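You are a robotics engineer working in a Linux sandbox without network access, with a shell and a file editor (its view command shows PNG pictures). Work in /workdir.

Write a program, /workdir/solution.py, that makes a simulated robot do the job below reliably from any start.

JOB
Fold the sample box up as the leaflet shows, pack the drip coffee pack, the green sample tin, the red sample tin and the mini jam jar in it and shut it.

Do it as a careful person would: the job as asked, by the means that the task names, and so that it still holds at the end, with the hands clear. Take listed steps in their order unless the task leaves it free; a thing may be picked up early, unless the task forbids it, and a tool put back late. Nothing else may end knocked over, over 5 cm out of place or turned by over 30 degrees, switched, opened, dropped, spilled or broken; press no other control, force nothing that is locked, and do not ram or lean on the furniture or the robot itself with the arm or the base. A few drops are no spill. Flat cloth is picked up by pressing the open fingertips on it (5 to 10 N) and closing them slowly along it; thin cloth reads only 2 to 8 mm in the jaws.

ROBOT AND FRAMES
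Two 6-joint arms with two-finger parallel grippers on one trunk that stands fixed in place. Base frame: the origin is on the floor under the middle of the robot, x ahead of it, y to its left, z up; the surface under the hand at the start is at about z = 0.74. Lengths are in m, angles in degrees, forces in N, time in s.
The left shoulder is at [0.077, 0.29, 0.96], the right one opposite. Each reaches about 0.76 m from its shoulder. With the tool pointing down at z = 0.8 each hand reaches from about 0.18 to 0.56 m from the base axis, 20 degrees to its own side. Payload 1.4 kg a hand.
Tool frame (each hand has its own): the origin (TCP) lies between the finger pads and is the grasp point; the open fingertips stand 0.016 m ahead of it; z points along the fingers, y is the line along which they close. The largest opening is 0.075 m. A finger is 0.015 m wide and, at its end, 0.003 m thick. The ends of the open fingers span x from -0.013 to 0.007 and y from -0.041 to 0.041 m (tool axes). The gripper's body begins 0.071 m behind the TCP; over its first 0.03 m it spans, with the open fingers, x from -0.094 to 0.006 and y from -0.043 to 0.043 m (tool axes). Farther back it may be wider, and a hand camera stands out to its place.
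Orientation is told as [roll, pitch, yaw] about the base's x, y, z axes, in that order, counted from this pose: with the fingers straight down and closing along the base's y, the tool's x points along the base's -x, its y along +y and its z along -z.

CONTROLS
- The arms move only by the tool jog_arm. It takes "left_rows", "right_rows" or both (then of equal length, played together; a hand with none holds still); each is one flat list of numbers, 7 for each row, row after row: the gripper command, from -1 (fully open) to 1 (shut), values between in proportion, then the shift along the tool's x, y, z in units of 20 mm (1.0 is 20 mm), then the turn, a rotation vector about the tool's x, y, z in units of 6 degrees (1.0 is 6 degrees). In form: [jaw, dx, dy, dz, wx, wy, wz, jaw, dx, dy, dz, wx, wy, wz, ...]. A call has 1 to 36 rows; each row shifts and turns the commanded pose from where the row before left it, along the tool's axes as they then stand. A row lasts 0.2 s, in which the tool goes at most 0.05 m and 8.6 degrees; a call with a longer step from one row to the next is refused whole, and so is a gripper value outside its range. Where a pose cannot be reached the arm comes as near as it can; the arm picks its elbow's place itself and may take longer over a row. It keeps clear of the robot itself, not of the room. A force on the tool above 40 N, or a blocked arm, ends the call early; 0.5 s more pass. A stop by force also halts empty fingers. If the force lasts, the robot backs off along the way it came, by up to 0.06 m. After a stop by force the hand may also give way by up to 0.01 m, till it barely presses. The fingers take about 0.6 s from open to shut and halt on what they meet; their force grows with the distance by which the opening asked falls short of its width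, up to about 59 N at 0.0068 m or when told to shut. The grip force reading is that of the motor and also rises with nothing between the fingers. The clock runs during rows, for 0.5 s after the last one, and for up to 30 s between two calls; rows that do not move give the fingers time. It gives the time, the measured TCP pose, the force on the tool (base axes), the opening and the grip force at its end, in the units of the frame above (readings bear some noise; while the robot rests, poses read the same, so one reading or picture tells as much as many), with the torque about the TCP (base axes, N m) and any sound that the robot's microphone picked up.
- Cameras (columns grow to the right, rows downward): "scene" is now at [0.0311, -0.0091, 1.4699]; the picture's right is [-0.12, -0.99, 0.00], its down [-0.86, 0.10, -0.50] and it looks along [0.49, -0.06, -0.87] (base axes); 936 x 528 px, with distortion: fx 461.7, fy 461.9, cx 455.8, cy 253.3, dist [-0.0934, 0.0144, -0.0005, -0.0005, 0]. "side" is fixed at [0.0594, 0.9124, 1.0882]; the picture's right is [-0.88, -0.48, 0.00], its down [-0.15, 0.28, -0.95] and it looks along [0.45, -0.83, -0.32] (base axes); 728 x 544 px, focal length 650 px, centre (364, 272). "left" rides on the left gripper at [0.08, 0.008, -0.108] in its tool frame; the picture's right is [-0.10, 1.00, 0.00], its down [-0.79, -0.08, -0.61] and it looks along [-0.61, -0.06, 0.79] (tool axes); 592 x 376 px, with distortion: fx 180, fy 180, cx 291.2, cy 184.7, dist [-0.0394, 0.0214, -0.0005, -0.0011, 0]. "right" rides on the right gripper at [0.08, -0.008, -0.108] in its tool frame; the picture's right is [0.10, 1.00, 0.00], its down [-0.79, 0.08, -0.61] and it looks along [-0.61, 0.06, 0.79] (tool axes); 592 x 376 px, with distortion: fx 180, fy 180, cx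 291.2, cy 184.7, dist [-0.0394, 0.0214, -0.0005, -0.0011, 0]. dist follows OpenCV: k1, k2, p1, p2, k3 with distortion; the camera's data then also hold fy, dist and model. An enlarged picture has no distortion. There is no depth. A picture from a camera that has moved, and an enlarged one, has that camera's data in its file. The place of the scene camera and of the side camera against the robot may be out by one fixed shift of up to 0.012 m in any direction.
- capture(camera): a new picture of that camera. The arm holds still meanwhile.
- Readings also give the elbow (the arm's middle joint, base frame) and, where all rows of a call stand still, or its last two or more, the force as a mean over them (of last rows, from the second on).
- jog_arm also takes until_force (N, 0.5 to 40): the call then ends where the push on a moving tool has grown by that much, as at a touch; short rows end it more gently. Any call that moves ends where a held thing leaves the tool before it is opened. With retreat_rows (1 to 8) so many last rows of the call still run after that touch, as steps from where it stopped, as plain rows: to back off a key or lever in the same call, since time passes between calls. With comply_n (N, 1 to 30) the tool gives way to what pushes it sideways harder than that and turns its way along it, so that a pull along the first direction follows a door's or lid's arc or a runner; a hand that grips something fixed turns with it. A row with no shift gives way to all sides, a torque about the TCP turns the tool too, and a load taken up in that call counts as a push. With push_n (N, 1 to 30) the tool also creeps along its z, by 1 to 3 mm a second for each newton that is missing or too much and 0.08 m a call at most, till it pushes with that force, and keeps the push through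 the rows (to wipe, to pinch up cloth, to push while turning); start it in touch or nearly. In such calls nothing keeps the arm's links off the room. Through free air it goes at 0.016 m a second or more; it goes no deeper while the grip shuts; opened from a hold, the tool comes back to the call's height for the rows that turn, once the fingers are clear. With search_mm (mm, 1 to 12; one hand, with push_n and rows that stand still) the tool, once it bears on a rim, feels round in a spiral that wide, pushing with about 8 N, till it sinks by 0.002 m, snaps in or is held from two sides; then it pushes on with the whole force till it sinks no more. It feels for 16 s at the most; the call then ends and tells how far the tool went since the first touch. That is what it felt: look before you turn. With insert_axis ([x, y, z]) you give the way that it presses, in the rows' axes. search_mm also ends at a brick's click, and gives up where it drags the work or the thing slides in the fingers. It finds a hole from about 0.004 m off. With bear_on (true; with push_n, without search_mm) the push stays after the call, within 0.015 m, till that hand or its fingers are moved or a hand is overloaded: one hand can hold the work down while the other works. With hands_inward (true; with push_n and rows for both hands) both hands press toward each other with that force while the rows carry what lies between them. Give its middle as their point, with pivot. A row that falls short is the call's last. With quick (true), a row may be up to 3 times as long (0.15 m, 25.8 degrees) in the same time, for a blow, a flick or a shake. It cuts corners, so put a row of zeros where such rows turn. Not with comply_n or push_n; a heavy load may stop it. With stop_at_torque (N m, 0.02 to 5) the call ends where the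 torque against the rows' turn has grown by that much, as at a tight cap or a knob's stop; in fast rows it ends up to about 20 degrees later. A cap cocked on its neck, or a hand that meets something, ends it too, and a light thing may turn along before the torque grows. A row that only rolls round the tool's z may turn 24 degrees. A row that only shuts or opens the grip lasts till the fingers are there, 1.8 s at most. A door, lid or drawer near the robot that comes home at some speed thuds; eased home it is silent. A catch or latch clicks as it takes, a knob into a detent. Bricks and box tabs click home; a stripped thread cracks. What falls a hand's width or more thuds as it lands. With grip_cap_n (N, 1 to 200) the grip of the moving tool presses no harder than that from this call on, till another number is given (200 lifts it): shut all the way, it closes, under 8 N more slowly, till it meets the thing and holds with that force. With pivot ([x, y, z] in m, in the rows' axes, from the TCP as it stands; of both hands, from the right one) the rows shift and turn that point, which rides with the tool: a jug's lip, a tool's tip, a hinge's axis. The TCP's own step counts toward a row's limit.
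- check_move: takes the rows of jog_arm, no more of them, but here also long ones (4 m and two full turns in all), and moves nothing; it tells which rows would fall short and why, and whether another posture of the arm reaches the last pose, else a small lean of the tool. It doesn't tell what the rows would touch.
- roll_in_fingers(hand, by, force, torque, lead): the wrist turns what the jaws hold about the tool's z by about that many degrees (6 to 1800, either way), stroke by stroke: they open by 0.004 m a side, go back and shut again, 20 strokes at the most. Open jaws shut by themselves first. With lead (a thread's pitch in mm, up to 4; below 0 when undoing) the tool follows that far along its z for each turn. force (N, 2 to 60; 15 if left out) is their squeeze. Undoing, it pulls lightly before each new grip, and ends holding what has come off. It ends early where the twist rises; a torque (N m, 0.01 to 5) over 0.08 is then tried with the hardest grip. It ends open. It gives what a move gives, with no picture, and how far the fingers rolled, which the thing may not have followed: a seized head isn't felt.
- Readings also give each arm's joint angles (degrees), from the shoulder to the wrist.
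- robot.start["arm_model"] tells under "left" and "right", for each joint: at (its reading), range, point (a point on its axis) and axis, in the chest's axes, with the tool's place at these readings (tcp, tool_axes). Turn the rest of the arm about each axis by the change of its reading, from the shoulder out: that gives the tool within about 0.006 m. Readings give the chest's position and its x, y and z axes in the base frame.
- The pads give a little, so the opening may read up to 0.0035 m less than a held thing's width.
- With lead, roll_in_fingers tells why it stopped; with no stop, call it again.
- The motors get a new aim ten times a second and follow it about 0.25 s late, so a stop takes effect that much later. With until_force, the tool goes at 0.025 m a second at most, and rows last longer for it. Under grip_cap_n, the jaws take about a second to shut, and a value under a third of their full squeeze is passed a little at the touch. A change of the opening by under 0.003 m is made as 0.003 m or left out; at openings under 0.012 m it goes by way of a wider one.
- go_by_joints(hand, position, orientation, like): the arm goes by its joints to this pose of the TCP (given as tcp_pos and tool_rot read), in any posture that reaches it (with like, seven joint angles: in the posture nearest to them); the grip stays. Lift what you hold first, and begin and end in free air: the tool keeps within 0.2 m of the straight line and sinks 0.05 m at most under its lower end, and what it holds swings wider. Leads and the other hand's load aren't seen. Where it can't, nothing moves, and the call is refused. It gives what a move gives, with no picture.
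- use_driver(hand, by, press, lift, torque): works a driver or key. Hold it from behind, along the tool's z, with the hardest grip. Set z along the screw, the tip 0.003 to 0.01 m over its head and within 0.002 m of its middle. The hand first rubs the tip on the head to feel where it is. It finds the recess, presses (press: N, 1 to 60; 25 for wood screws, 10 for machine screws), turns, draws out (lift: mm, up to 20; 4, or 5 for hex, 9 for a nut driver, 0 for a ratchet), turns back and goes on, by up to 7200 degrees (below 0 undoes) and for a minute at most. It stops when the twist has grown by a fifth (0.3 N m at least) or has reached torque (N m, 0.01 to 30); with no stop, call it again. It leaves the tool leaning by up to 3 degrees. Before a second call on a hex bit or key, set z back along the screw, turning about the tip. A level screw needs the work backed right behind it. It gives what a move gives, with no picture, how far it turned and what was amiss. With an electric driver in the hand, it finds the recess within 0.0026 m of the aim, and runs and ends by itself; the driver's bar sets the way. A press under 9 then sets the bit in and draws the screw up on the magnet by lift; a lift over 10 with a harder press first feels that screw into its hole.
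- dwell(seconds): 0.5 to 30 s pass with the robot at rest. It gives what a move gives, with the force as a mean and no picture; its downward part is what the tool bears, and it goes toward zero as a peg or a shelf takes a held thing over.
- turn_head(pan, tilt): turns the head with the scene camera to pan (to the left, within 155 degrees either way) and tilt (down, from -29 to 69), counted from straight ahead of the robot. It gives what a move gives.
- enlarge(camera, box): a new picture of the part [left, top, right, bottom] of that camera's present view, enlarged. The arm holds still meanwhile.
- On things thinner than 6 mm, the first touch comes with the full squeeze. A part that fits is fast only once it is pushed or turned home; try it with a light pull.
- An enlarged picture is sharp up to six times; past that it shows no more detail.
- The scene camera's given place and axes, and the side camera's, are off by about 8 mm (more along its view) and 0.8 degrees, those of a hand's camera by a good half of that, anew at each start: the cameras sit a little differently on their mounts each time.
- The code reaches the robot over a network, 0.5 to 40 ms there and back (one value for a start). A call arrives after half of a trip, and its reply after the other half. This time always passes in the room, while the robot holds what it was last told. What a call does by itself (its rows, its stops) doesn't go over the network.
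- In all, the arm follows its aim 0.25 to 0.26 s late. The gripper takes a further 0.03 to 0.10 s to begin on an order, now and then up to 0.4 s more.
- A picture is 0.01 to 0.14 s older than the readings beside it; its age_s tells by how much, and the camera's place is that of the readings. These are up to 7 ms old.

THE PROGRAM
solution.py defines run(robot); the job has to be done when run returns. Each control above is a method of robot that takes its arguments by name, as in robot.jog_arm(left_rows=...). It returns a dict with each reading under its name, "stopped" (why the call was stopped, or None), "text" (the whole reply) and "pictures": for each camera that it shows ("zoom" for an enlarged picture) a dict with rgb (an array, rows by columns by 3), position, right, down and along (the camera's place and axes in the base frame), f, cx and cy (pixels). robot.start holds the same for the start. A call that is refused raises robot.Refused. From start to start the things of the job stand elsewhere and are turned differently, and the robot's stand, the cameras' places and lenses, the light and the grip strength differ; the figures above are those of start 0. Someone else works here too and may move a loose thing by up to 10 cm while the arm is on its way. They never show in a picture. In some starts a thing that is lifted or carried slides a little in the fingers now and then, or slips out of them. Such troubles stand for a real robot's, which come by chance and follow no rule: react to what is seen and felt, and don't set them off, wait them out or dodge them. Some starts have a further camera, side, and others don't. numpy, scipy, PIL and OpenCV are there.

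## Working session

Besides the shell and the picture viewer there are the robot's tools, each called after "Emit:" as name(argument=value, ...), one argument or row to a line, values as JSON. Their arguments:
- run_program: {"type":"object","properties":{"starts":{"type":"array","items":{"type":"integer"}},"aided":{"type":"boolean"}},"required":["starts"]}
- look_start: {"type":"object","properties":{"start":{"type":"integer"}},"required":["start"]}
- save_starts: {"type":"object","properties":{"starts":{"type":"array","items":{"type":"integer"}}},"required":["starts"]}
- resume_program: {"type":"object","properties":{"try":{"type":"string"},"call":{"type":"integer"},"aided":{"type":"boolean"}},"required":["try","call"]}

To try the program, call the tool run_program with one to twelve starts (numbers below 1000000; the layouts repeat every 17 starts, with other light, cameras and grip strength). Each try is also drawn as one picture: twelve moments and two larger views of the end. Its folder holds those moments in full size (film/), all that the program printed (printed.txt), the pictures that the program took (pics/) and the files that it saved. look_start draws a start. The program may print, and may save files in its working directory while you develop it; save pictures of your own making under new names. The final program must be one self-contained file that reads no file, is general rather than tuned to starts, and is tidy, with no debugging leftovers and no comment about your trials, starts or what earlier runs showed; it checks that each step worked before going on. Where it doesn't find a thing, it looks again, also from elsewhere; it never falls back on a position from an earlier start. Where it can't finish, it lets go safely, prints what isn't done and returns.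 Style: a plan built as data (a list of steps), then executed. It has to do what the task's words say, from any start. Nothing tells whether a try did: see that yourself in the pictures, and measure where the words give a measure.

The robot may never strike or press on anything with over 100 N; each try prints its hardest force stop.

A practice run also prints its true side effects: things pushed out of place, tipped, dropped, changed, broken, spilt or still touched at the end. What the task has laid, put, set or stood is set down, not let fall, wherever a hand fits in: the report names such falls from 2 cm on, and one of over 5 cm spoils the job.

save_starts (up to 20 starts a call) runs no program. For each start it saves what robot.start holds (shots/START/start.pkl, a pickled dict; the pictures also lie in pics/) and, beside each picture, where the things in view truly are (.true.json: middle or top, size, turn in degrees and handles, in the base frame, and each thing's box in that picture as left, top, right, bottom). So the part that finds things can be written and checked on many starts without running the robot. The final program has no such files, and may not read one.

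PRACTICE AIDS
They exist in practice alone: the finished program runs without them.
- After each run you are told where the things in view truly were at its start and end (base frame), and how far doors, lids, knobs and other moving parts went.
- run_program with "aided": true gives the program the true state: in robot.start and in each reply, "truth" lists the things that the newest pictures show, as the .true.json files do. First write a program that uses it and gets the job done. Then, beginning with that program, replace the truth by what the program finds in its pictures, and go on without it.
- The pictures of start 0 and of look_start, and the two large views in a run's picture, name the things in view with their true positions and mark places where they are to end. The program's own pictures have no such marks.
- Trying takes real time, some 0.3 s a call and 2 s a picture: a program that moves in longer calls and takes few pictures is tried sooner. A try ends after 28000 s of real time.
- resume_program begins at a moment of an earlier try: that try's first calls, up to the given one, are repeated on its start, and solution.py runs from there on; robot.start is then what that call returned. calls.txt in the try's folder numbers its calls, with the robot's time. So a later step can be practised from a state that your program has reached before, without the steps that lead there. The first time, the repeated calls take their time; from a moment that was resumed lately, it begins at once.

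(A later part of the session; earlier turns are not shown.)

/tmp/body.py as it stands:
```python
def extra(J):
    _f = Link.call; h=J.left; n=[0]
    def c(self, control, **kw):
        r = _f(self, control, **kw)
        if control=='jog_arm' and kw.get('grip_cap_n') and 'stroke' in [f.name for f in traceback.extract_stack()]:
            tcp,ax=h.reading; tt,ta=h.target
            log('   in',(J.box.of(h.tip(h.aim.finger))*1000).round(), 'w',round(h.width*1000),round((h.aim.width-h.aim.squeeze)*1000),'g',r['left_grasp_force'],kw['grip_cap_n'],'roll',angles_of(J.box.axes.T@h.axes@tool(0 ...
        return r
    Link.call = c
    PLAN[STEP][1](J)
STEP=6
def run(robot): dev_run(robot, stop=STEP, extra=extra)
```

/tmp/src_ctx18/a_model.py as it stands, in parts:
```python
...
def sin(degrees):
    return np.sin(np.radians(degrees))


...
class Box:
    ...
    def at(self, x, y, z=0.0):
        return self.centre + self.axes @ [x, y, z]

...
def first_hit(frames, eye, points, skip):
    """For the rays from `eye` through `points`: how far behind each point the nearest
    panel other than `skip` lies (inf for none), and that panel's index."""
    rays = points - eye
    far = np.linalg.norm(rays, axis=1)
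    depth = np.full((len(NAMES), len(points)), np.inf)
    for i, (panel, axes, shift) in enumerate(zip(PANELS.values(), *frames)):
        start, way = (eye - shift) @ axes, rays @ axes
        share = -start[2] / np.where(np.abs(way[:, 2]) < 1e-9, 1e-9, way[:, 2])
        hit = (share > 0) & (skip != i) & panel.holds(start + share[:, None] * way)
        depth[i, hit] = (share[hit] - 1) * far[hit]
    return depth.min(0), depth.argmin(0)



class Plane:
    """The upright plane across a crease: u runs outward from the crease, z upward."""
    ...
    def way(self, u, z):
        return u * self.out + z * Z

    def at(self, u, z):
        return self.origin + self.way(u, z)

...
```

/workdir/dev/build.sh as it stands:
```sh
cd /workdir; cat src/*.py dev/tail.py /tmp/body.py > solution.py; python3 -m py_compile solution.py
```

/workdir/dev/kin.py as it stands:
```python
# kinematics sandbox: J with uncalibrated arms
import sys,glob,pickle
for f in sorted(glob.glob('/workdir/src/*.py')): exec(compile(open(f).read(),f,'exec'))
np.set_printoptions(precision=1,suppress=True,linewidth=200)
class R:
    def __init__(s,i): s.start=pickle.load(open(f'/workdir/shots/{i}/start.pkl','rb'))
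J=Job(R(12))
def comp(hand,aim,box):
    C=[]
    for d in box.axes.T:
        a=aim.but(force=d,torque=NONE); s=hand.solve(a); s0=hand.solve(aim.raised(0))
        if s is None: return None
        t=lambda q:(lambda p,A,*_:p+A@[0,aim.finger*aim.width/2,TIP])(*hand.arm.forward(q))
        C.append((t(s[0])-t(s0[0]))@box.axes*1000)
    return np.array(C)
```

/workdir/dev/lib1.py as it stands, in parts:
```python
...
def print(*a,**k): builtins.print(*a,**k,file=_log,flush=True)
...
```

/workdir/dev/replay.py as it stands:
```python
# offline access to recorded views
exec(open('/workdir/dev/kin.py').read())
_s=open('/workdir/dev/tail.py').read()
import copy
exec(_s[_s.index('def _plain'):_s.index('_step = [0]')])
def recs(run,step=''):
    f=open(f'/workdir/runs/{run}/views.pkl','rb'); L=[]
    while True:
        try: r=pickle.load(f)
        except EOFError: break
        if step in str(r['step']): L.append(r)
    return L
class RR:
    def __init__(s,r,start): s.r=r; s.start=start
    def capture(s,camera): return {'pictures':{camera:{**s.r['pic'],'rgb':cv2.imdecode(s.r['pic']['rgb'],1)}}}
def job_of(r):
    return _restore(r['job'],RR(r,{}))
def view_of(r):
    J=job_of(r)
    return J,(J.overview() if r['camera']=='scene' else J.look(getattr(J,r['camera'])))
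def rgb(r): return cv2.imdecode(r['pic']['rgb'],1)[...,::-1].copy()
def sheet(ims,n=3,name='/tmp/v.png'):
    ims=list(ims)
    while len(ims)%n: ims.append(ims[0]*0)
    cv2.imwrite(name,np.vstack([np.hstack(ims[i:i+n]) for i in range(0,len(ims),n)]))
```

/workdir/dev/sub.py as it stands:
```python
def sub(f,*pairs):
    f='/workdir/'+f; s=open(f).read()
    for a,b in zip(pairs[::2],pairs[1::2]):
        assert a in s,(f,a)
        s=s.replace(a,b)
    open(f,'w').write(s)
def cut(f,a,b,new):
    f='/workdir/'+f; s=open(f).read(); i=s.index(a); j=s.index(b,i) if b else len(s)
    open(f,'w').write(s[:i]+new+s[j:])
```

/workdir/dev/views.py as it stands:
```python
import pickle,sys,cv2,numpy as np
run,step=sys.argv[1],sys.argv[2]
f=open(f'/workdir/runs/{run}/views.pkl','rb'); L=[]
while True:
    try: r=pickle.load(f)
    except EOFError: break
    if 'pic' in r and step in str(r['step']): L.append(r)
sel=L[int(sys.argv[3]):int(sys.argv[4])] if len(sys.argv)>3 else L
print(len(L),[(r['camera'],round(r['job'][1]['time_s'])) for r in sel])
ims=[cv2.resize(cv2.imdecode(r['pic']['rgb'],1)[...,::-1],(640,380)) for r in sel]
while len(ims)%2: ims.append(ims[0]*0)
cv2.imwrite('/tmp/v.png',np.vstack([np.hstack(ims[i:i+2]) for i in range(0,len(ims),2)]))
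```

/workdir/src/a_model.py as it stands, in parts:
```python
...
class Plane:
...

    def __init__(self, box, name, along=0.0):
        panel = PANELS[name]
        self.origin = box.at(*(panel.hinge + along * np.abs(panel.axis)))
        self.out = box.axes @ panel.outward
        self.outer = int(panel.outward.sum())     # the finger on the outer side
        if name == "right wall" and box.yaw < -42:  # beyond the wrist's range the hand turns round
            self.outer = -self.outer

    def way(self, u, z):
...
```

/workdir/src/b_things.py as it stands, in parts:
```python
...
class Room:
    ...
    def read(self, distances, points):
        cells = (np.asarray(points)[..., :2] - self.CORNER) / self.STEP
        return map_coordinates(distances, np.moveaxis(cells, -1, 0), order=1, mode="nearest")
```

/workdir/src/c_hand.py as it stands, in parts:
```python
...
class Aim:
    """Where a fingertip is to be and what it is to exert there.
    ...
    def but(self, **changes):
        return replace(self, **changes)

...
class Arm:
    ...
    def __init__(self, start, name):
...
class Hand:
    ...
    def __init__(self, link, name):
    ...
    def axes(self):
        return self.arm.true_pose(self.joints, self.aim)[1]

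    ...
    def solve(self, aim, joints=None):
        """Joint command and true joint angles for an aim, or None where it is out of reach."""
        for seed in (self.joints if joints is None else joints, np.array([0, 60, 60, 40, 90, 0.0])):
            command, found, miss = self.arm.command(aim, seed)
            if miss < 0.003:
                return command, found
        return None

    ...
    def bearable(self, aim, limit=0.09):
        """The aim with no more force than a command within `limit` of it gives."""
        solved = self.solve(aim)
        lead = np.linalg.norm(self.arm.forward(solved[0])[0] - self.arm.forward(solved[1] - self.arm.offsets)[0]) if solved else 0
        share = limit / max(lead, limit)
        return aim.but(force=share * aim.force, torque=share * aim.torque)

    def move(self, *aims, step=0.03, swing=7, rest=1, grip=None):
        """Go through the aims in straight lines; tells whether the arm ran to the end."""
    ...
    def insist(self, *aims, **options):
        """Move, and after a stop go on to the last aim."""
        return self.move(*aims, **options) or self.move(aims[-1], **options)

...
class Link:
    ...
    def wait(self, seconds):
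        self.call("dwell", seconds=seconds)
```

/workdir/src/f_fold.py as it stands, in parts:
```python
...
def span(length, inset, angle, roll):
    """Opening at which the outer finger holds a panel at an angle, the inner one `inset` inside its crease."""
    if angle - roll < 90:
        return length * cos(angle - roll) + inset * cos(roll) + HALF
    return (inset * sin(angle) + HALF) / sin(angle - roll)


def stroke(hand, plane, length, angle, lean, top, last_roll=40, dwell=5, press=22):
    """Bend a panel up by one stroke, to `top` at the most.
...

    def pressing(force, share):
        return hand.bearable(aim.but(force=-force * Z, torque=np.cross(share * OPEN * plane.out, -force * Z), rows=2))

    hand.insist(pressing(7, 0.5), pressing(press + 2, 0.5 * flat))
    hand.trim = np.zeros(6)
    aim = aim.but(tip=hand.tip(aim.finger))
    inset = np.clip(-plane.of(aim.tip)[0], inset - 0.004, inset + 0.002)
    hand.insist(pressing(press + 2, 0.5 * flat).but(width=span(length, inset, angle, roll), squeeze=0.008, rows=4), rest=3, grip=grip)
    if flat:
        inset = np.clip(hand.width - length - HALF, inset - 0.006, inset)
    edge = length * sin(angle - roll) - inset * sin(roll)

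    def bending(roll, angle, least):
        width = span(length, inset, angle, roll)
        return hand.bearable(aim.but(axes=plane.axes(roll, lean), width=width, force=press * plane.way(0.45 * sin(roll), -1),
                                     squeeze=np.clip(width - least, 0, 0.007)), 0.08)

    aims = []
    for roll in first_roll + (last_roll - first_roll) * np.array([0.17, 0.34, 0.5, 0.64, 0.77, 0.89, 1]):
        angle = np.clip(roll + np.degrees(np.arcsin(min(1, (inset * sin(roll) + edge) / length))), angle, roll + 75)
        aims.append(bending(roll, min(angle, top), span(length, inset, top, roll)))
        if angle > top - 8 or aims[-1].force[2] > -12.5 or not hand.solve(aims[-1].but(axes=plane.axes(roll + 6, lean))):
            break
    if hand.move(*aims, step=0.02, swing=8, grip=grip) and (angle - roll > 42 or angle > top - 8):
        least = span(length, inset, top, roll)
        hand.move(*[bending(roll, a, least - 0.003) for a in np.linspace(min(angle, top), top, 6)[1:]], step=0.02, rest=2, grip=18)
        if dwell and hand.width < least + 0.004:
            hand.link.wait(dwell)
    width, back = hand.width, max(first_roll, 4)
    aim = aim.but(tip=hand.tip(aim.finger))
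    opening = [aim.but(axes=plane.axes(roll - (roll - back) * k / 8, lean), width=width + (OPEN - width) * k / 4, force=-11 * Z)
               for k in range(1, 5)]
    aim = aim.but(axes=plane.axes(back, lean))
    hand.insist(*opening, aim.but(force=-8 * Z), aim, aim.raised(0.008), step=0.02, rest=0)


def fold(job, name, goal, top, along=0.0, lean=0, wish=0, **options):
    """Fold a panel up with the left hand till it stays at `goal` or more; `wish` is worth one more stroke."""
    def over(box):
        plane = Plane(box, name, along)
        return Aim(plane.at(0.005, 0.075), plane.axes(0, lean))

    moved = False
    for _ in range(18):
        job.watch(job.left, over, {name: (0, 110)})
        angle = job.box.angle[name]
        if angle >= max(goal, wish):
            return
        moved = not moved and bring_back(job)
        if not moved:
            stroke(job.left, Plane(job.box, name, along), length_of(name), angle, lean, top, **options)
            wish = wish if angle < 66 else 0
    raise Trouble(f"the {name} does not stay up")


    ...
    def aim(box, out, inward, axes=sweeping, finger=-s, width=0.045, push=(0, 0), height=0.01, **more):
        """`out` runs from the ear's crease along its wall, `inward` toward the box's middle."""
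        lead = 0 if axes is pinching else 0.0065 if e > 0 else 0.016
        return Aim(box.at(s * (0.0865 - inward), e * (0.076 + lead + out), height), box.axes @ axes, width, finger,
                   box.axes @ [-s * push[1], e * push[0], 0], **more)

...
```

```bash
cd /workdir; python3 - <<'P'
exec(open('/workdir/dev/sub.py').read())
sub('src/f_fold.py','''    def __init__(self, box, name, along=0.0):''','''    def __init__(self, box, name, along=0.0, turned=False):''',
'''        self.outer = int(panel.outward.sum())     # the finger on the outer side
        if name == "right wall" and box.yaw < -42:  # beyond the wrist's range the hand turns round
            self.outer = -self.outer
''','''        self.outer = int(panel.outward.sum()) * (-1 if turned else 1)     # the finger on the outer side
''',
'''    def over(box):
        plane = Plane(box, name, along)
        return Aim(plane.at(0.005, 0.075), plane.axes(0, lean))

    moved = False
    for _ in range(18):
        job.watch''','''    def over(box):
        plane = Plane(box, name, along, turned)
        return Aim(plane.at(0.04 if number > 5 and number % 2 else 0.005, 0.075), plane.axes(0, lean))

    moved = False
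    for number in range(20):
        turned = job.box.yaw < -42      # beyond the wrist's range the hand turns round
        job.watch''',
'stroke(job.left, Plane(job.box, name, along), length_of','stroke(job.left, Plane(job.box, name, along, turned), length_of')
cut('src/f_fold.py','    hand.insist(pressing(press + 2, 0.5 * flat).but(width','    width, back = hand.width','''    width = span(length, inset, angle, roll)
    hand.insist(pressing(press + 2, 0.5 * flat).but(width=width, squeeze=0.008, rows=4), rest=3, grip=grip)
    if flat or hand.width > width - 0.006:
        inset += np.clip(hand.width - width, -0.006, 0)
    edge = length * sin(angle - roll) - inset * sin(roll)

    def bending(roll, angle, squeeze, rows=1):
        width, least = (span(length, inset, a, roll) for a in (min(angle, top), top))
        return hand.bearable(aim.but(axes=plane.axes(roll, lean), width=width, force=press * plane.way(0.45 * sin(roll), -1),
                                     squeeze=min(squeeze, width - least + 0.003), rows=rows), 0.08)

    aims = []
    for roll in first_roll + (last_roll - first_roll) * np.array([0.17, 0.34, 0.5, 0.64, 0.77, 0.89, 1]):
        angle = np.clip(roll + np.degrees(np.arcsin(min(1, (inset * sin(roll) + edge) / length))), max(angle, roll + 75 * steep), roll + 75)
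        aims.append(bending(roll, angle, np.interp(angle, [40, 75], [0.007, 0.002])))
        if not steep and angle - roll > 42 and roll < 22:
            steep, angle, grip = True, roll + 75, 16
            aims.append(bending(roll, angle, 0.002, 4))
        if angle > top - 8 or aims[-1].force[2] > -12.5 or not hand.solve(aims[-1].but(axes=plane.axes(roll + 6, lean))):
            break
    if hand.move(*aims, step=0.02, swing=8, grip=grip) and (angle - roll > 55 or angle > top - 8):
        hand.move(*[bending(roll, a, 0.007) for a in np.linspace(min(angle, top), top, 6)[1:]], step=0.02, rest=2, grip=18)
        if dwell and hand.width < span(length, inset, top, roll) + 0.004:
            hand.link.wait(dwell)
''')
sub('src/f_fold.py','    aims = []\n    for roll in first','    aims, steep = [], False\n    for roll in first')
P
sh dev/build.sh; sed -n 20,70p src/f_fold.py
```

```text
    roll = first_roll = -2.3 if flat else np.interp(angle, [13, 35, 70], [-0.5, 1, 12])
    inset = min(0.045, (OPEN - 0.0055 - length * cos(angle - roll)) / cos(roll))
    aim = Aim(plane.at(-inset, HALF), plane.axes(roll, lean), OPEN, -plane.outer)
    hand.insist(aim.raised(0.008))
    hand.settle()

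    def pressing(force, share):
        return hand.bearable(aim.but(force=-force * Z, torque=np.cross(share * OPEN * plane.out, -force * Z), rows=2))

    hand.insist(pressing(7, 0.5), pressing(press + 2, 0.5 * flat))
    hand.trim = np.zeros(6)
    aim = aim.but(tip=hand.tip(aim.finger))
    inset = np.clip(-plane.of(aim.tip)[0], inset - 0.004, inset + 0.002)
    hand.insist(pressing(press + 2, 0.5 * flat).but(width=span(length, inset, angle, roll), squeeze=0.008, rows=4), rest=3, grip=grip)
    if flat:
        inset = np.clip(hand.width - length - HALF, inset - 0.006, inset)
    edge = length * sin(angle - roll) - inset * sin(roll)

    def bending(roll, angle, least):
        width = span(length, inset, angle, roll)
        return hand.bearable(aim.but(axes=plane.axes(roll, lean), width=width, force=press * plane.way(0.45 * sin(roll), -1),
                                     squeeze=np.clip(width - least, 0, 0.007)), 0.08)

    aims = []
    for roll in first_roll + (last_roll - first_roll) * np.array([0.17, 0.34, 0.5, 0.64, 0.77, 0.89, 1]):
        angle = np.clip(roll + np.degrees(np.arcsin(min(1, (inset * sin(roll) + edge) / length))), angle, roll + 75)
        aims.append(bending(roll, min(angle, top), span(length, inset, top, roll)))
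        if angle > top - 8 or aims[-1].force[2] > -12.5 or not hand.solve(aims[-1].but(axes=plane.axes(roll + 6, lean))):
            break
    if hand.move(*aims, step=0.02, swing=8, grip=grip) and (angle - roll > 42 or angle > top - 8):
        least = span(length, inset, top, roll)
        hand.move(*[bending(roll, a, least - 0.003) for a in np.linspace(min(angle, top), top, 6)[1:]], step=0.02, rest=2, grip=18)
        if dwell and hand.width < least + 0.004:
            hand.link.wait(dwell)
    width, back = hand.width, max(first_roll, 4)
    aim = aim.but(tip=hand.tip(aim.finger))
    opening = [aim.but(axes=plane.axes(roll - (roll - back) * k / 8, lean), width=width + (OPEN - width) * k / 4, force=-11 * Z)
               for k in range(1, 5)]
    aim = aim.but(axes=plane.axes(back, lean))
    hand.insist(*opening, aim.but(force=-8 * Z), aim, aim.raised(0.008), step=0.02, rest=0)


def fold(job, name, goal, top, along=0.0, lean=0, wish=0, **options):
    """Fold a panel up with the left hand till it stays at `goal` or more; `wish` is worth one more stroke."""
    def over(box):
        plane = Plane(box, name, along)
        return Aim(plane.at(0.005, 0.075), plane.axes(0, lean))

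    moved = False
    for _ in range(18):
        job.watch(job.left, over, {name: (0, 110)})Traceback (most recent call last):
  File "<stdin>", line 2, in <module>
  File "<string>", line 4, in sub
AssertionError: ('/workdir/src/f_fold.py', '    def __init__(self, box, name, along=0.0):')
```

```bash
cd /workdir; python3 - <<'P'
exec(open('/workdir/dev/sub.py').read())
sub('src/a_model.py','''    def __init__(self, box, name, along=0.0):''','''    def __init__(self, box, name, along=0.0, turned=False):''',
'''        self.outer = int(panel.outward.sum())     # the finger on the outer side
        if name == "right wall" and box.yaw < -42:  # beyond the wrist's range the hand turns round
            self.outer = -self.outer
''','''        self.outer = int(panel.outward.sum()) * (-1 if turned else 1)     # the finger on the outer side
''','depth.argmin(0)\n\n\n\n','depth.argmin(0)\n\n\n')
sub('src/f_fold.py','''    def over(box):
        plane = Plane(box, name, along)
        return Aim(plane.at(0.005, 0.075), plane.axes(0, lean))

    moved = False
    for _ in range(18):
        job.watch''','''    def over(box):
        plane = Plane(box, name, along, turned)
        return Aim(plane.at(0.04 if number > 5 and number % 2 else 0.005, 0.075), plane.axes(0, lean))

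    moved = False
    for number in range(20):
        turned = job.box.yaw < -42      # beyond the wrist's range the hand turns round
        job.watch''',
'stroke(job.left, Plane(job.box, name, along), length_of','stroke(job.left, Plane(job.box, name, along, turned), length_of')
cut('src/f_fold.py','    hand.insist(pressing(press + 2, 0.5 * flat).but(width','    width, back = hand.width','''    width = span(length, inset, angle, roll)
    hand.insist(pressing(press + 2, 0.5 * flat).but(width=width, squeeze=0.008, rows=4), rest=3, grip=grip)
    if flat or hand.width > width - 0.006:
        inset += np.clip(hand.width - width, -0.006, 0)
    edge = length * sin(angle - roll) - inset * sin(roll)

    def bending(roll, angle, squeeze, rows=1):
        width, least = (span(length, inset, a, roll) for a in (min(angle, top), top))
        return hand.bearable(aim.but(axes=plane.axes(roll, lean), width=width, force=press * plane.way(0.45 * sin(roll), -1),
                                     squeeze=min(squeeze, width - least + 0.003), rows=rows), 0.08)

    aims, steep = [], False
    for roll in first_roll + (last_roll - first_roll) * np.array([0.17, 0.34, 0.5, 0.64, 0.77, 0.89, 1]):
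        angle = np.clip(roll + np.degrees(np.arcsin(min(1, (inset * sin(roll) + edge) / length))), max(angle, roll + 75 * steep), roll + 75)
        aims.append(bending(roll, angle, np.interp(angle, [40, 75], [0.007, 0.002])))
        if not steep and angle - roll > 42 and roll < 22:
            steep, angle, grip = True, roll + 75, 16
            aims.append(bending(roll, angle, 0.002, 4))
        if angle > top - 8 or aims[-1].force[2] > -12.5 or not hand.solve(aims[-1].but(axes=plane.axes(roll + 6, lean))):
            break
    if hand.move(*aims, step=0.02, swing=8, grip=grip) and (angle - roll > 55 or angle > top - 8):
        hand.move(*[bending(roll, a, 0.007) for a in np.linspace(min(angle, top), top, 6)[1:]], step=0.02, rest=2, grip=18)
        if dwell and hand.width < span(length, inset, top, roll) + 0.004:
            hand.link.wait(dwell)
''')
P
sh dev/build.sh
```

```text
(no output)
```

Emit:
resume_program(
  try="151_start87",
  call=119,
  aided=true,
)

```text
start 87: the program ran to its end; ended at 222 s after 55 calls; force stops 0; side effects: none; picture: runs/154_start87/film.png
truly, at the start (base frame, m): sample box middle [0.479, 0.123, 0.741], turned -27.0 degrees; drip coffee pack middle [0.489, -0.297, 0.754], turned 61.0 degrees; sample box inside top [0.48, 0.124, 0.743], turned -27.0 degrees; sample tin middle [0.624, -0.115, 0.754], turned -159.0 degrees; sample tin middle [0.361, -0.121, 0.754], turned 11.0 degrees; mini jam jar middle [0.397, -0.198, 0.757], turned 133.0 degrees; sample box left front ear middle [0.332, 0.081, 0.741], turned to -0.0 degrees (shut 90.0, open 0.0); sample box wall top middle [0.418, 0.005, 0.741], turned to -0.0 degrees (shut 90.0, open 0.0); sample box front wall middle [0.431,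 0.03, 0.741], turned to -0.0 degrees (shut 90.0, open 0.0); sample box inner wall middle [0.405, -0.02, 0.741], turned to -0.0 degrees (shut 90.0, open 0.0); sample box left side middle [0.38, 0.174, 0.741], turned to 0.0 degrees (shut 90.0, open 0.0); sample box right front ear middle [0.53, -0.022, 0.741], turned to -0.0 degrees (shut 90.0, open 0.0); sample box left back ear middle [0.428, 0.266, 0.741], turned to 0.0 degrees (shut 90.0, open 0.0); sample box right side middle [0.579, 0.071, 0.741], turned to 0.0 degrees (shut 90.0, open 0.0); sample box back wall middle [0.527, 0.215, 0.741], turned to -0.0 degrees (shut 90.0, open 0.0); sample box right back ear middle [0.626, 0.163, 0.741], turned to 0.0 degrees (shut 90.0, open 0.0)
truly, at the end (base frame, m): sample box middle [0.376, 0.187, 0.742], turned -37.0 degrees; drip coffee pack middle [0.489, -0.297, 0.754], turned 61.0 degrees; sample box inside top [0.377, 0.189, 0.743], turned -37.0 degrees; sample tin middle [0.546, -0.367, 0.755], turned -160.0 degrees; sample tin middle [0.353, -0.297, 0.755], turned 11.0 degrees; mini jam jar middle [0.395, -0.228, 0.757], turned 133.0 degrees; sample box right side middle [0.451, 0.131, 0.766], turned to 73.0 degrees (shut 90.0, open 0.0); sample box right front ear middle [0.388, 0.047, 0.765], turned to 0.0 degrees (shut 90.0, open 0.0); sample box right back ear middle [0.513, 0.214, 0.765], turned to 0.0 degrees (shut 90.0, open 0.0); sample box front wall middle [0.313, 0.104, 0.742], turned to 0.0 degrees (shut 90.0, open 0.0); sample box back wall middle [0.438, 0.271, 0.741], turned to -0.0 degrees (shut 90.0, open 0.0); sample box wall top middle [0.296, 0.081, 0.742], turned to -0.0 degrees (shut 90.0, open 0.0); sample box inner wall middle [0.28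, 0.058, 0.742], turned to 0.0 degrees (shut 90.0, open 0.0); sample box right lid wing middle [0.58, 0.292, 0.742], turned to 0.0 degrees (shut 90.0, open 0.0); sample box left side middle [0.286, 0.254, 0.742], turned to 0.0 degrees (shut 90.0, open 0.0); sample box lid middle [0.497, 0.35, 0.741], turned to 0.0 degrees (shut 90.0, open 0.0)
truly, parts that move: sample box left front ear turns from 90 (shut) to 0 (open) degrees: -0 at the start, -0 to -0 on the way, -0 at the end; sample box wall top turns from 90 (shut) to 0 (open) degrees: -0 at the start, -0 to -0 on the way, -0 at the end; sample box front wall turns from 90 (shut) to 0 (open) degrees: -0 at the start, -0 to -0 on the way, 0 at the end; sample box inner wall turns from 90 (shut) to 0 (open) degrees: -0 at the start, -0 to -0 on the way, 0 at the end; sample box left side turns from 90 (shut) to 0 (open) degrees: 0 at the start, 0 to 0 on the way, 0 at the end; sample box right front ear turns from 90 (shut) to 0 (open) degrees: -0 at the start, -0 to -0 on the way, 0 at the end; sample box left back ear turns from 90 (shut) to 0 (open) degrees: 0 at the start, 0 to 0 on the way, 0 at the end; sample box right side turns from 90 (shut) to 0 (open) degrees: 0 at the start, 0 to 123.2 on the way, 73 at the end
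```

```bash
cd /workdir; cat runs/$(ls runs | tail -1)/log.txt | cut -c1-150 | head -60
```

```text
140 resumed /workdir/runs/153_start87/steps.pkl fold the right wall up 0.0
140 == 6 fold the right wall up (call 119, real 0) [0.399 0.175 y-34 t0 ]
142   fit [ 3.6 -4.7] -0 err [ 5.8 -8.9] 0.1 R=1/0 (0.2s)
148    in [62.  0.  9.] w 68 65 g 12.8 15 roll -2.0 F [5.1, -1.5, 22.7] -23.0 [-6.  9.] t0 R=2 RW=0]
151    in [62. -3.  6.] w 60 57 g 0.1 15 roll 40.0 F [2.5, -0.3, 8.1] -16.0 [-6.  9.] 0 R=15 RW=0]
154   fit [-0.4 -0.3] -0 err [ 5.4 -9.2] -0.0 R=12/15 (0.3s)
160    in [64.  1.  8.] w 66 65 g 0.0 15 roll -3.0 F [4.4, -2.7, 21.5] -23.0 [-4.  8.] 0 R=15 RW=0]
163    in [63. -2.  5.] w 57 57 g 0.0 15 roll 40.0 F [2.6, -0.8, 7.7] -16.0 [-5.  8.] 0 R=63 RW=0]
167   fit [-1.2 -1.7] -0 err [ 4.1 -9.9] -0.1 R=24/29 (0.3s)
174    in [54.  0.  9.] w 68 65 g 14.3 12 roll -0.0 F [1.6, -0.5, 25.2] -24.0 [-4. 10.] 0 R=31 RW=0]
176    in [56. -3.  6.] w 53 53 g 0.1 12 roll 40.0 F [1.4, -0.6, 8.8] -16.0 [-10.  13.] 0 R=75 RW=0]
179   fit [-4.4  3.4] -1 err [ 5.8 -9.5] 0.1 R=34/36 (0.3s)
185    in [50. -0.  9.] w 67 65 g 2.5 12 roll 0.0 F [2.1, -0.8, 23.3] -24.0 [-6.  9.] 0 R=40 RW=0]
188    in [51. -4.  6.] w 34 35 g 0.1 16 roll 40.0 F [1.8, -1.1, 7.9] -15.0 [-11.  11.]  R=109 RW=0]
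191    in [53. -6.  5.] w 18 18 g 0.0 18 roll 40.0 F [2.9, -1.5, 8.1] -15.0 [-12.  12.]  R=123 RW=0]
200   fit [-5.9  2.8] -1 err [ 5.8 -8.7] -0.8 R=70/71 (0.3s)
206    in [32. -4.  6.] w 65 65 g 0.0 12 roll 11.0 F [-0.1, 0.3, 24.1] -24.0 [-6.  8.] 0 R=75 RW=0]
209    in [35. -4.  4.] w 45 47 g 0.1 16 roll 40.0 F [0.1, -0.5, 10.5] -17.0 [-7.  8.]  R=115 RW=0]
212    !! stopped in row 7 (left hand): the arm was blocked c
212    in [48. -5. 14.] w 30 29 g 1.7 18 roll 43.0 F [1.6, 0.2, -0.4] -16.0 [-12.  14.]  R=112 RW=0]
222   fit [-11.2   8.4] -1 err [ 5.6 -8.3] -0.1 R=72/73 (0.3s)
```

```bash
cd /workdir; sed -i 's/^STEP=6/STEP=17/' /tmp/body.py; sh dev/build.sh; sed -n '/== 16 /,/== 19 /p' runs/151_start87/log.txt | cut -c1-120
```

```text
853 == 16 fold the flap up (call 678, real 1041) [0.364 0.072 y-10 t0 L=89 R=90 LFe=90 RFe=90 LBe=92 RBe=94 F=90 T=79 I=
856   fit [-0.5 -1.1] -0 err [ 2.9 -3.6] 0.0 Fl=0/0 (0.4s)
869   fit [0.8 3.3] 0 err [ 2.8 -3.2] 0.2 Fl=21/20 (0.3s)
889   fit [ -3.9 -17.3] 0 err [ 2.9 -2.6] 0.3 Fl=33/34 (0.4s)
893   fit [-1.9  2.7] 0 err [0.9 0.1] 0.7  (0.6s)
904   fit FAILED [0.363 0.068 y-10 t0 L=89 R=90 LFe=90 RFe=90 LBe=91 RBe=94 F=90 T=79 I=100 Fl=34]
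906   fit [-2.5 -1.2] 0 err [11.5 -5.5] -0.3  (0.6s)
910   fit [-7.9  1.3] -0 err [ 3.6 -4.2] -0.4 Fl=32/34 (0.4s)
930   fit [-0.4  1.3] 0 err [ 3.2 -3. ] -0.3 Fl=63/64 (0.4s)
930 == 17 fold the right wing up (call 735, real 1134) [0.363 0.068 y-10 t0 L=89 R=90 LFe=90 RFe=90 LBe=91 RBe=94 F=90 T
934   fit [ 3.9 -1. ] -0 err [ 7.1 -3.9] -0.5 RW=3/0 (0.4s)
946   fit [2.2 0.4] 0 err [ 8.3 -3.5] -0.3 RW=8/1 (0.4s)
959   fit [-0.3 -0.3] -0 err [ 9.  -3.8] -0.3 RW=14/8 (0.4s)
971   fit [-1.6 -0.4] 0 err [ 8.4 -3.2] 0.0 RW=22/22 (0.3s)
982    !! stopped in row 7 (left hand): the arm was blocked (hand on something outside) stroke
987   fit [-17.7  -2.3] 4 err [ 8.8 -2.5] -0.1 RW=31/33 (0.4s)
989   fit [-3.1 -1.5] -0 err [ 5.7 -4. ] -0.1 RW=31/33 (0.3s)
992   fit [ 7.2 -2.2] 0 err [12.9 -6.2] 0.1  (0.5s)
1003   fit [-10.    5.1] 1 err [ 2.9 -3.2] 0.0  (0.5s)
1014   fit [-9.1  4.2] 1 err [ 3.8 -1.1] 0.1  (0.3s)
1024   fit FAILED [0.363 0.067 y-10 t0 L=89 R=90 LFe=90 RFe=90 LBe=91 RBe=94 F=90 T=79 I=100 Fl=64 RW=33]
1026   fit [-4.  -2.7] 1 err [ 9.9 -6. ] 0.1  (0.5s)
1031   fit [-1.9  1.1] -0 err [ 8.  -4.8] -0.1 RW=30/33 (0.4s)
1045   fit [-18.6  -3.3] 5 err [ 8.4 -2.1] 0.0 RW=33/36 (0.4s)
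1048   fit [-2.7 -0.6] 0 err [ 5.6 -2.7] 0.0 RW=34/36 (0.4s)
1052   fit [ 7.3 -3.9] 0 err [13.  -6.6] 0.1  (0.6s)
1063   fit [-9.3  5.6] 1 err [ 4.6 -2.7] 0.1  (0.6s)
1074   fit [-8.9  4.5] 1 err [ 4.1 -1.8] 0.0  (0.6s)
1085   fit [-8.3  1.5] 1 err [ 5.7 -1.8] 0.1  (0.6s)
1090   fit [ 2.8 -3.1] -0 err [ 8.4 -4.9] -0.4 RW=34/36 (0.4s)
1109   fit [-7.9  0.1] 2 err [ 8.5 -2.7] -0.0 RW=66/69 (0.4s)
1129   fit [-3.  -0.1] 0 err [ 8.5 -2.9] 0.2 RW=84/88 (0.4s)
1129 == 18 fold the left wing up (call 889, real 1373) [0.352 0.065 y-8 t0 L=89 R=90 LFe=90 RFe=90 LBe=91 RBe=94 F=90 T=
1132   fit [-6.9 -1. ] 0 err [ 1.5 -3.8] 0.3 LW=-1/0 (0.4s)
1136   fit [ 9.8 -1.5] 0 err [11.3 -5.4] 0.3  (0.6s)
1147   fit [-7.4  5.2] 0 err [ 5.5 -2.1] -0.1  (0.6s)
1158   fit [-10.6   3.1] 1 err [ 2.3 -2.2] 0.1  (0.1s)
1169   fit [-8.3  0.4] 1 err [ 5.6 -2.9] 0.1  (0.5s)
1174   fit FAILED [0.363 0.067 y-10 t0 L=89 R=90 LFe=90 RFe=90 LBe=91 RBe=94 F=90 T=79 I=100 Fl=64 RW=88]
1176   fit [-4.8 -1.3] -0 err [ 0.8 -4.2] -0.2 LW=-1/0 (0.3s)
1188   fit [-0.4 -1.9] -0 err [ 0.5 -6. ] -0.5 LW=25/28 (0.3s)
1208   fit [-1.1  1.4] 0 err [-0.6 -4.7] -0.3 LW=84/85 (0.4s)
1213   fit [7.8 0.2] -0 err [ 7.2 -4.5] -0.4  (0.6s)
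1225   fit [-10.    6.8] -0 err [ 2.9 -0.5] -0.6  (0.5s)
1237   fit [-11.1   3.5] 0 err [2.9 0.2] -0.2  (0.1s)
1247   fit [-7.6  1.6] 0 err [5.3 0.3] -0.5  (0.1s)
1252   fit FAILED [0.364 0.065 y-10 t0 L=89 R=90 LFe=90 RFe=90 LBe=91 RBe=94 F=90 T=79 I=100 Fl=64 LW=85 RW=88]
1254   fit [-4.9 -5.2] -0 err [ 0.4 -4.9] -0.6 LW=84/85 (0.4s)
1274   fit [-0.4  1.3] 0 err [ 0.  -3.7] -0.4 LW=91/93 (0.4s)
1274 == 19 pack the coffee pack (call 1001, real 1539) [0.364 0.065 y-10 t0 L=89 R=90 LFe=90 RFe=90 LBe=91 RBe=94 F=90 T
```

Emit:
resume_program(
  try="151_start87",
  call=735,
  aided=true,
)

```text
start 87: the program ran to its end; ended at 1167 s after 164 calls; force stops 3, the hardest at 40 N; side effects: none; picture: runs/155_start87/film.png
truly, at the start (base frame, m): sample box middle [0.479, 0.123, 0.741], turned -27.0 degrees; drip coffee pack middle [0.489, -0.297, 0.754], turned 61.0 degrees; sample box inside top [0.48, 0.124, 0.743], turned -27.0 degrees; sample tin middle [0.624, -0.115, 0.754], turned -159.0 degrees; sample tin middle [0.361, -0.121, 0.754], turned 11.0 degrees; mini jam jar middle [0.397, -0.198, 0.757], turned 133.0 degrees; sample box left front ear middle [0.332, 0.081, 0.741], turned to -0.0 degrees (shut 90.0, open 0.0); sample box wall top middle [0.418, 0.005, 0.741], turned to -0.0 degrees (shut 90.0, open 0.0); sample box front wall middle [0.431, 0.03, 0.741], turned to -0.0 degrees (shut 90.0, open 0.0); sample box inner wall middle [0.405, -0.02, 0.741], turned to -0.0 degrees (shut 90.0, open 0.0); sample box left side middle [0.38, 0.174, 0.741], turned to 0.0 degrees (shut 90.0, open 0.0); sample box right front ear middle [0.53, -0.022, 0.741], turned to -0.0 degrees (shut 90.0, open 0.0); sample box left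 back ear middle [0.428, 0.266, 0.741], turned to 0.0 degrees (shut 90.0, open 0.0); sample box right side middle [0.579, 0.071, 0.741], turned to 0.0 degrees (shut 90.0, open 0.0); sample box back wall middle [0.527, 0.215, 0.741], turned to -0.0 degrees (shut 90.0, open 0.0); sample box right back ear middle [0.626, 0.163, 0.741], turned to 0.0 degrees (shut 90.0, open 0.0)
truly, at the end (base frame, m): sample box middle [0.359, 0.07, 0.742], turned -7.0 degrees; drip coffee pack middle [0.489, -0.297, 0.754], turned 61.0 degrees; sample box inside top [0.36, 0.072, 0.743], turned -7.0 degrees; sample tin middle [0.546, -0.367, 0.755], turned -160.0 degrees; sample tin middle [0.353, -0.297, 0.755], turned 11.0 degrees; mini jam jar middle [0.395, -0.228, 0.757], turned 133.0 degrees; sample box right lid wing middle [0.468, 0.265, 0.761], turned to 85.3 degrees (shut 90.0, open 0.0); sample box lid middle [0.384, 0.272, 0.741], turned to 0.0 degrees (shut 90.0, open 0.0); sample box lid flap middle [0.395, 0.354, 0.76], turned to 64.0 degrees (shut 90.0, open 0.0); sample box right back ear middle [0.426, 0.136, 0.766], turned to 93.9 degrees (shut 90.0, open 0.0); sample box back wall middle [0.372, 0.174, 0.742], turned to -0.0 degrees (shut 90.0, open 0.0); sample box left back ear middle [0.31, 0.152, 0.767], turned to 91.2 degrees (shut 90.0, open 0.0); sample box left lid wing middle [0.284, 0.287, 0.742], turned to 0.2 degrees (shut 90.0, open 0.0); sample box right side middle [0.445, 0.06, 0.767], turned to 91.0 degrees (shut 90.0, open 0.0); sample box wall top middle [0.35, -0.005, 0.792], turned to 79.3 degrees (shut 90.0, open 0.0); sample box left front ear middle [0.293, 0.002, 0.767], turned to 89.6 degrees (shut 90.0, open 0.0)
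truly, parts that move: sample box left front ear turns from 90 (shut) to 0 (open) degrees: -0 at the start, -2.9 to 128 on the way, 89.6 at the end; sample box wall top turns from 90 (shut) to 0 (open) degrees: -0 at the start, -0.2 to 98.1 on the way, 79.3 at the end; sample box front wall turns from 90 (shut) to 0 (open) degrees: -0 at the start, -0.1 to 94.6 on the way, 89.5 at the end; sample box inner wall turns from 90 (shut) to 0 (open) degrees: -0 at the start, -1.4 to 111.7 on the way, 99.7 at the end; sample box left side turns from 90 (shut) to 0 (open) degrees: 0 at the start, -0.1 to 135.9 on the way, 88.7 at the end; sample box right front ear turns from 90 (shut) to 0 (open) degrees: -0 at the start, -0 to 128.6 on the way, 89.6 at the end; sample box left back ear turns from 90 (shut) to 0 (open) degrees: 0 at the start, -2.9 to 159 on the way, 91.2 at the end; sample box right side turns from 90 (shut) to 0 (open) degrees: 0 at the start, 0 to 131.7 on the way, 91 at the end
```

```bash
cd /workdir; cat runs/$(ls runs | tail -1)/log.txt | cut -c1-150 | head -60; grep cal runs/151_start87/log.txt | grep -v == | cut -c1-200; grep -c "fit FAILED" runs/151_*/log.txt
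```

```text
930 resumed /workdir/runs/151_start87/steps.pkl fold the right wing up 0.1
930 == 17 fold the right wing up (call 735, real 653) [0.363 0.068 y-10 t0 L=89 R=90 LFe=90 RFe=90 LBe=91 RBe=94 F=90 T=79 I=100 Fl=64]
933   fit [ 4.1 -0.1] -0 err [ 7.3 -3.1] -0.4 RW=4/0 (0.3s)
940    in [ 54. 205.   8.] w 65 65 g 0.0 15 roll -2.0 F [4.5, -1.9, 25.5] -24.0 [-6.  3.] 0 R=90 RW=1]
942    in [ 51. 203.   4.] w 53 54 g 0.0 15 roll 39.0 F [1.3, 1.5, 10.6] -18.0 [-6.  3.] 0 R=90 RW=6]
946   fit [ 2.2 -0.6] -0 err [ 8.6 -3.7] -0.5 RW=15/6 (0.3s)
952    in [ 47. 203.   8.] w 68 65 g 13.7 12 roll -1.0 F [1.1, 0.0, 24.3] -24.0 [-9.  4.]  R=90 RW=10]
954    in [ 47. 202.   4.] w 53 52 g 0.1 12 roll 39.0 F [-1.6, 2.1, 13.1] -17.0 [-9.  3.]  R=90 RW=24]
958   fit [-0.6 -0.2] -0 err [ 7.9 -2.9] -0.6 RW=24/24 (0.3s)
964    in [ 42. 204.   8.] w 70 65 g 8.0 12 roll -0.0 F [1.6, 0.0, 24.0] -24.0 [-8.  3.]  R=90 RW=27]
966    in [ 45. 201.   5.] w 45 45 g 0.5 12 roll 40.0 F [2.7, 0.1, 7.6] -17.0 [-19.  -1.]  R=90 RW=60]
968    in [ 49. 201.   8.] w 33 14 g 15.3 18 roll 42.0 F [1.1, -0.1, 12.6] -16.0 [-23.  -3.]  R=90 RW=55]
972   fit [-15.2  -4.8] 4 err [ 7.8 -1.7] 0.2 RW=33/35 (0.3s)
976   fit [ 7.1 -6. ] -0 err [14.9 -7.7] 0.0  (0.1s)
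987   fit [-9.7  6.4] 0 err [ 4.2 -1.9] -0.2  (0.1s)
997   fit FAILED [0.372 0.062 y-10 t0 L=89 R=90 LFe=90 RFe=90 LBe=91 RBe=94 F=90 T=79 I=100 Fl=64 RW=35]
998   fit [ 4.9 -8.4] 0 err [ 9.8 -6.7] -0.4  (0.1s)
1011   fit [-57.1  24.4] -1 err [ 4.8 -2.9] 0.1  (0.6s)
1013   fit [ 9.7 -5.4] -0 err [14.6 -8.3] -0.1  (0.5s)
1026   fit FAILED [0.365 0.075 y-10 t0 L=89 R=91 LFe=90 RFe=90 LBe=91 RBe=94 F=90 T=79 I=100 Fl=64 RW=35]
1027   fit [-1.2  5.2] 0 err [10.7 -6.1] -0.2  (0.5s)
1032   fit [-3.   1.9] -0 err [ 7.7 -4.2] -0.5 RW=33/35 (0.3s)
1038    in [ 42. 206.   8.] w 65 65 g 5.6 12 roll 0.0 F [0.2, -1.1, 25.3] -24.0 [-8.  4.]  R=91 RW=41]
1042    in [ 44. 203.   4.] w 38 38 g 0.2 16 roll 40.0 F [0.6, 1.0, 10.8] -17.0 [-10.   4.] R=91 RW=106]
1044    in [ 45. 200.   4.] w 17 17 g 2.1 18 roll 40.0 F [2.4, 0.8, 6.8] -16.0 [-12.   3.] R=91 RW=132]
1053   fit [-3.3 -0.8] 0 err [ 8.4 -3.9] -0.1 RW=74/76 (0.3s)
1058    in [ 22. 203.   5.] w 60 59 g 0.1 12 roll 12.0 F [-0.4, 0.7, 26.3] -24.0 [-7.  4.]  R=91 RW=87]
1061    in [ 25. 202.   4.] w 46 47 g 0.1 16 roll 40.0 F [-1.2, 0.2, 13.5] -19.0 [-7.  4.] R=91 RW=117]
1064    !! stopped in row 7 (left hand): the arm was blocked (hand on something outside) c
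1064    in [ 41. 204.  13.] w 24 24 g 1.5 18 roll 45.0 F [1.5, 0.7, -0.5] -18.0 [-8.  4.] R=91 RW=126]
1074   fit [-0.6 -1.4] 1 err [ 9.7 -3.3] -0.1 RW=80/81 (0.4s)
1081    in [ 25. 205.   5.] w 54 56 g 0.2 12 roll 11.0 F [0.8, -0.1, 24.4] -24.0 [-9.  3.]  R=91 RW=89]
1084    in [ 28. 203.   4.] w 46 47 g 0.0 16 roll 40.0 F [-1.5, 1.3, 14.7] -19.0 [-9.  3.] R=91 RW=113]
1086    in [ 30. 203.   3.] w 24 24 g 0.1 18 roll 40.0 F [2.3, 0.8, 9.4] -18.0 [-9.  3.] R=91 RW=144]
1097   fit [ 4.2 -0.1] 0 err [12.9 -3.5] 0.1 RW=76/83 (0.4s)
1105    in [ 27. 206.   6.] w 58 58 g 0.0 12 roll 12.0 F [0.2, -0.7, 24.9] -24.0 [-12.   3.]  R=91 RW=83]
1109    in [ 30. 204.   4.] w 47 47 g 0.1 16 roll 41.0 F [-1.1, 1.3, 13.0] -18.0 [-12.   3.] R=91 RW=107]
1111    !! stopped in row 7 (left hand): the arm was blocked (hand on something outside) c
1111    in [ 44. 206.  13.] w 24 24 g 0.5 18 roll 44.0 F [1.6, -0.2, -0.2] -18.0 [-14.   3.] R=91 RW=117]
1122   fit [-6.7 -1. ] 2 err [ 8.3 -3.4] -0.3 RW=81/83 (0.3s)
1129    in [ 26. 204.   6.] w 54 55 g 0.1 12 roll 11.0 F [0.7, -0.7, 24.8] -24.0 [-7.  3.]  R=91 RW=89]
1132    in [ 29. 203.   5.] w 46 47 g 0.1 16 roll 40.0 F [1.0, 2.0, 11.2] -19.0 [-7.  3.] R=91 RW=114]
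1134    in [ 32. 203.   4.] w 23 24 g 0.0 18 roll 40.0 F [0.7, 2.2, 9.4] -18.0 [-8.  2.] R=91 RW=146]
1145   fit [ 3.  -0.5] 0 err [11.2 -2.9] 0.0 RW=75/85 (0.3s)
1153    in [ 27. 205.   5.] w 58 59 g 0.1 12 roll 11.0 F [0.5, 0.2, 26.2] -24.0 [-10.   3.]  R=91 RW=85]
1156    in [ 30. 204.   4.] w 44 47 g 0.0 16 roll 40.0 F [-2.1, 0.9, 15.5] -19.0 [-9.  3.] R=91 RW=114]
1158    in [ 32. 204.   4.] w 23 24 g 0.1 18 roll 40.0 F [-0.2, 2.0, 12.8] -18.0 [-9.  3.] R=91 RW=146]
1167   fit [-0.5  0.4] -0 err [ 9.7 -2.4] -0.1 RW=84/85 (0.3s)
48 cal right 7 [-0.5 -0.4 -0.  -0.5 -0.3 -0.8] [-1.7  0.4  1.1] [ 5.2 -2.2 -8.8] [-0.1 -0.   0. ] [1.1 1.2 0.4 1.4 0.7 2.3 0.8]
runs/151_start51/log.txt:0
runs/151_start52/log.txt:0
runs/151_start54/log.txt:0
runs/151_start55/log.txt:2
runs/151_start56/log.txt:0
runs/151_start57/log.txt:3
runs/151_start58/log.txt:0
runs/151_start60/log.txt:1
runs/151_start61/log.txt:0
runs/151_start62/log.txt:0
runs/151_start70/log.txt:26
runs/151_start87/log.txt:5
```

```bash
cd /workdir; python3 - <<'P'
exec(open('/workdir/dev/sub.py').read())
sub('src/f_fold.py','''    def bending(roll, angle, squeeze, rows=1):
''','''    def bending(roll, angle, squeeze, slant=0.0, rows=1):
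''','force=press * plane.way(0.45 * sin(roll), -1)','force=press * plane.way(slant * sin(roll), -1)',
'np.interp(angle, [40, 75], [0.007, 0.002])))','np.interp(angle, [40, 75], [0.007, 0.002]), 0 if steep else 0.45))',
'bending(roll, angle, 0.002, 4)','bending(roll, angle, 0.002, rows=4)')
P
head -12 runs/151_start87/log.txt | cut -c1-200
cat > /tmp/k2.py <<'P'
exec(open('/workdir/dev/replay.py').read())
np.set_printoptions(precision=1, suppress=True, linewidth=200)
for run in ('151_start87','151_start70','151_start55','151_start57','151_start51'):
    R=[r for r in recs(run,'right wall') if 'pic' in r]
    J=job_of(R[1]); h=J.left
    print(run,h.arm.offsets,h.arm.shift*1000,h.mount[:3]*1000,np.degrees(h.mount[3:]), 'head',J.head_error[0]*1000,np.degrees(J.head_error[1]))
    print('  views',len([r for r in recs(run,'calibrate the left') if r.get('camera')=='left']))
P
python3 /tmp/k2.py; python3 dev/views.py 155_start87 "right wing" 8 16
```

```text
0 == 0 find the flat box (call 0, real 0) [0.479 0.123 y-27 t0 ]
4 == 1 calibrate the left arm (call 4, real 5) [0.479 0.123 y-27 t0 ]
26   fit [-0.4  0.1] 0 err [ 1. -5.] -0.5  (0.0s)
26 == 2 calibrate the right arm (call 24, real 47) [0.479 0.123 y-27 t0 ]
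48 cal right 7 [-0.5 -0.4 -0.  -0.5 -0.3 -0.8] [-1.7  0.4  1.1] [ 5.2 -2.2 -8.8] [-0.1 -0.   0. ] [1.1 1.2 0.4 1.4 0.7 2.3 0.8]
52   fit [-0.3  0.3] 0 err [ 1.1 -4.8] -0.5  (0.0s)
52 == 3 find the samples (call 48, real 100) [0.479 0.123 y-27 t0 ]
52 == 4 clear the work place (call 49, real 103) [0.479 0.123 y-27 t0 ]
118 == 5 lay the blank out (call 97, real 167) [0.479 0.123 y-27 t0 ]
120   fit [ 1.4 -0.1] -0 err [ 2.8 -5.1] -0.7  (0.1s)
130   fit [ 27.3 -12.5] -5 err [ 3.7 -3.6] -0.5  (0.1s)
131   fit [-0.2 -0.6] -0 err [ 3.6 -4.2] -0.6  (0.1s)
151_start87 [ 0.1 -2.4  2.2 -8.7 -0.6  3.7] [-25.   2.   2.] [ 0.1  1.6 -2.6] [ 0.   0.5 -0.1] head [ 0.5  0.1 -2.4] [ 0.   0.4 -0. ]
  views 6
151_start70 [-0.2 -2.9  2.7 -9.  -0.5  3.6] [-34.2   8.6   0.7] [-5.2  2.  12.5] [-0.2  0.6 -0.1] head [ 0.2 -0.3 -1.6] [ 0.4  0.2 -0. ]
  views 6
151_start55 [ 0.7 -1.   0.9 -0.2  0.4 -0.8] [ -2.1 -15.9  -0.1] [-1.6 -2.4  3.8] [-0.2  0.2  0.1] head [ 1.4  0.6 -7.7] [-0.  1. -0.]
  views 7
151_start57 [-0.6 -0.8  1.   3.4  0.6  1. ] [17.4  5.8 -1.2] [-5.1 -0.6  5.5] [-0.5  0.3 -0. ] head [ 0.5  1.2 -4.3] [-0.9  0.4  0.1]
  views 7
151_start51 [ 0.5 -1.1  1.6  0.8 -0.8 -0.5] [19.6 -2.  -0. ] [ 3.8 -0.8  2. ] [0.1 0.2 0. ] head [-0.1  0.1 -0.2] [-0.2  0.   0. ]
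  views 7
38 [('scene', 976), ('left', 976), ('scene', 987), ('left', 987), ('scene', 997), ('left', 997), ('scene', 998), ('left', 998)]
```

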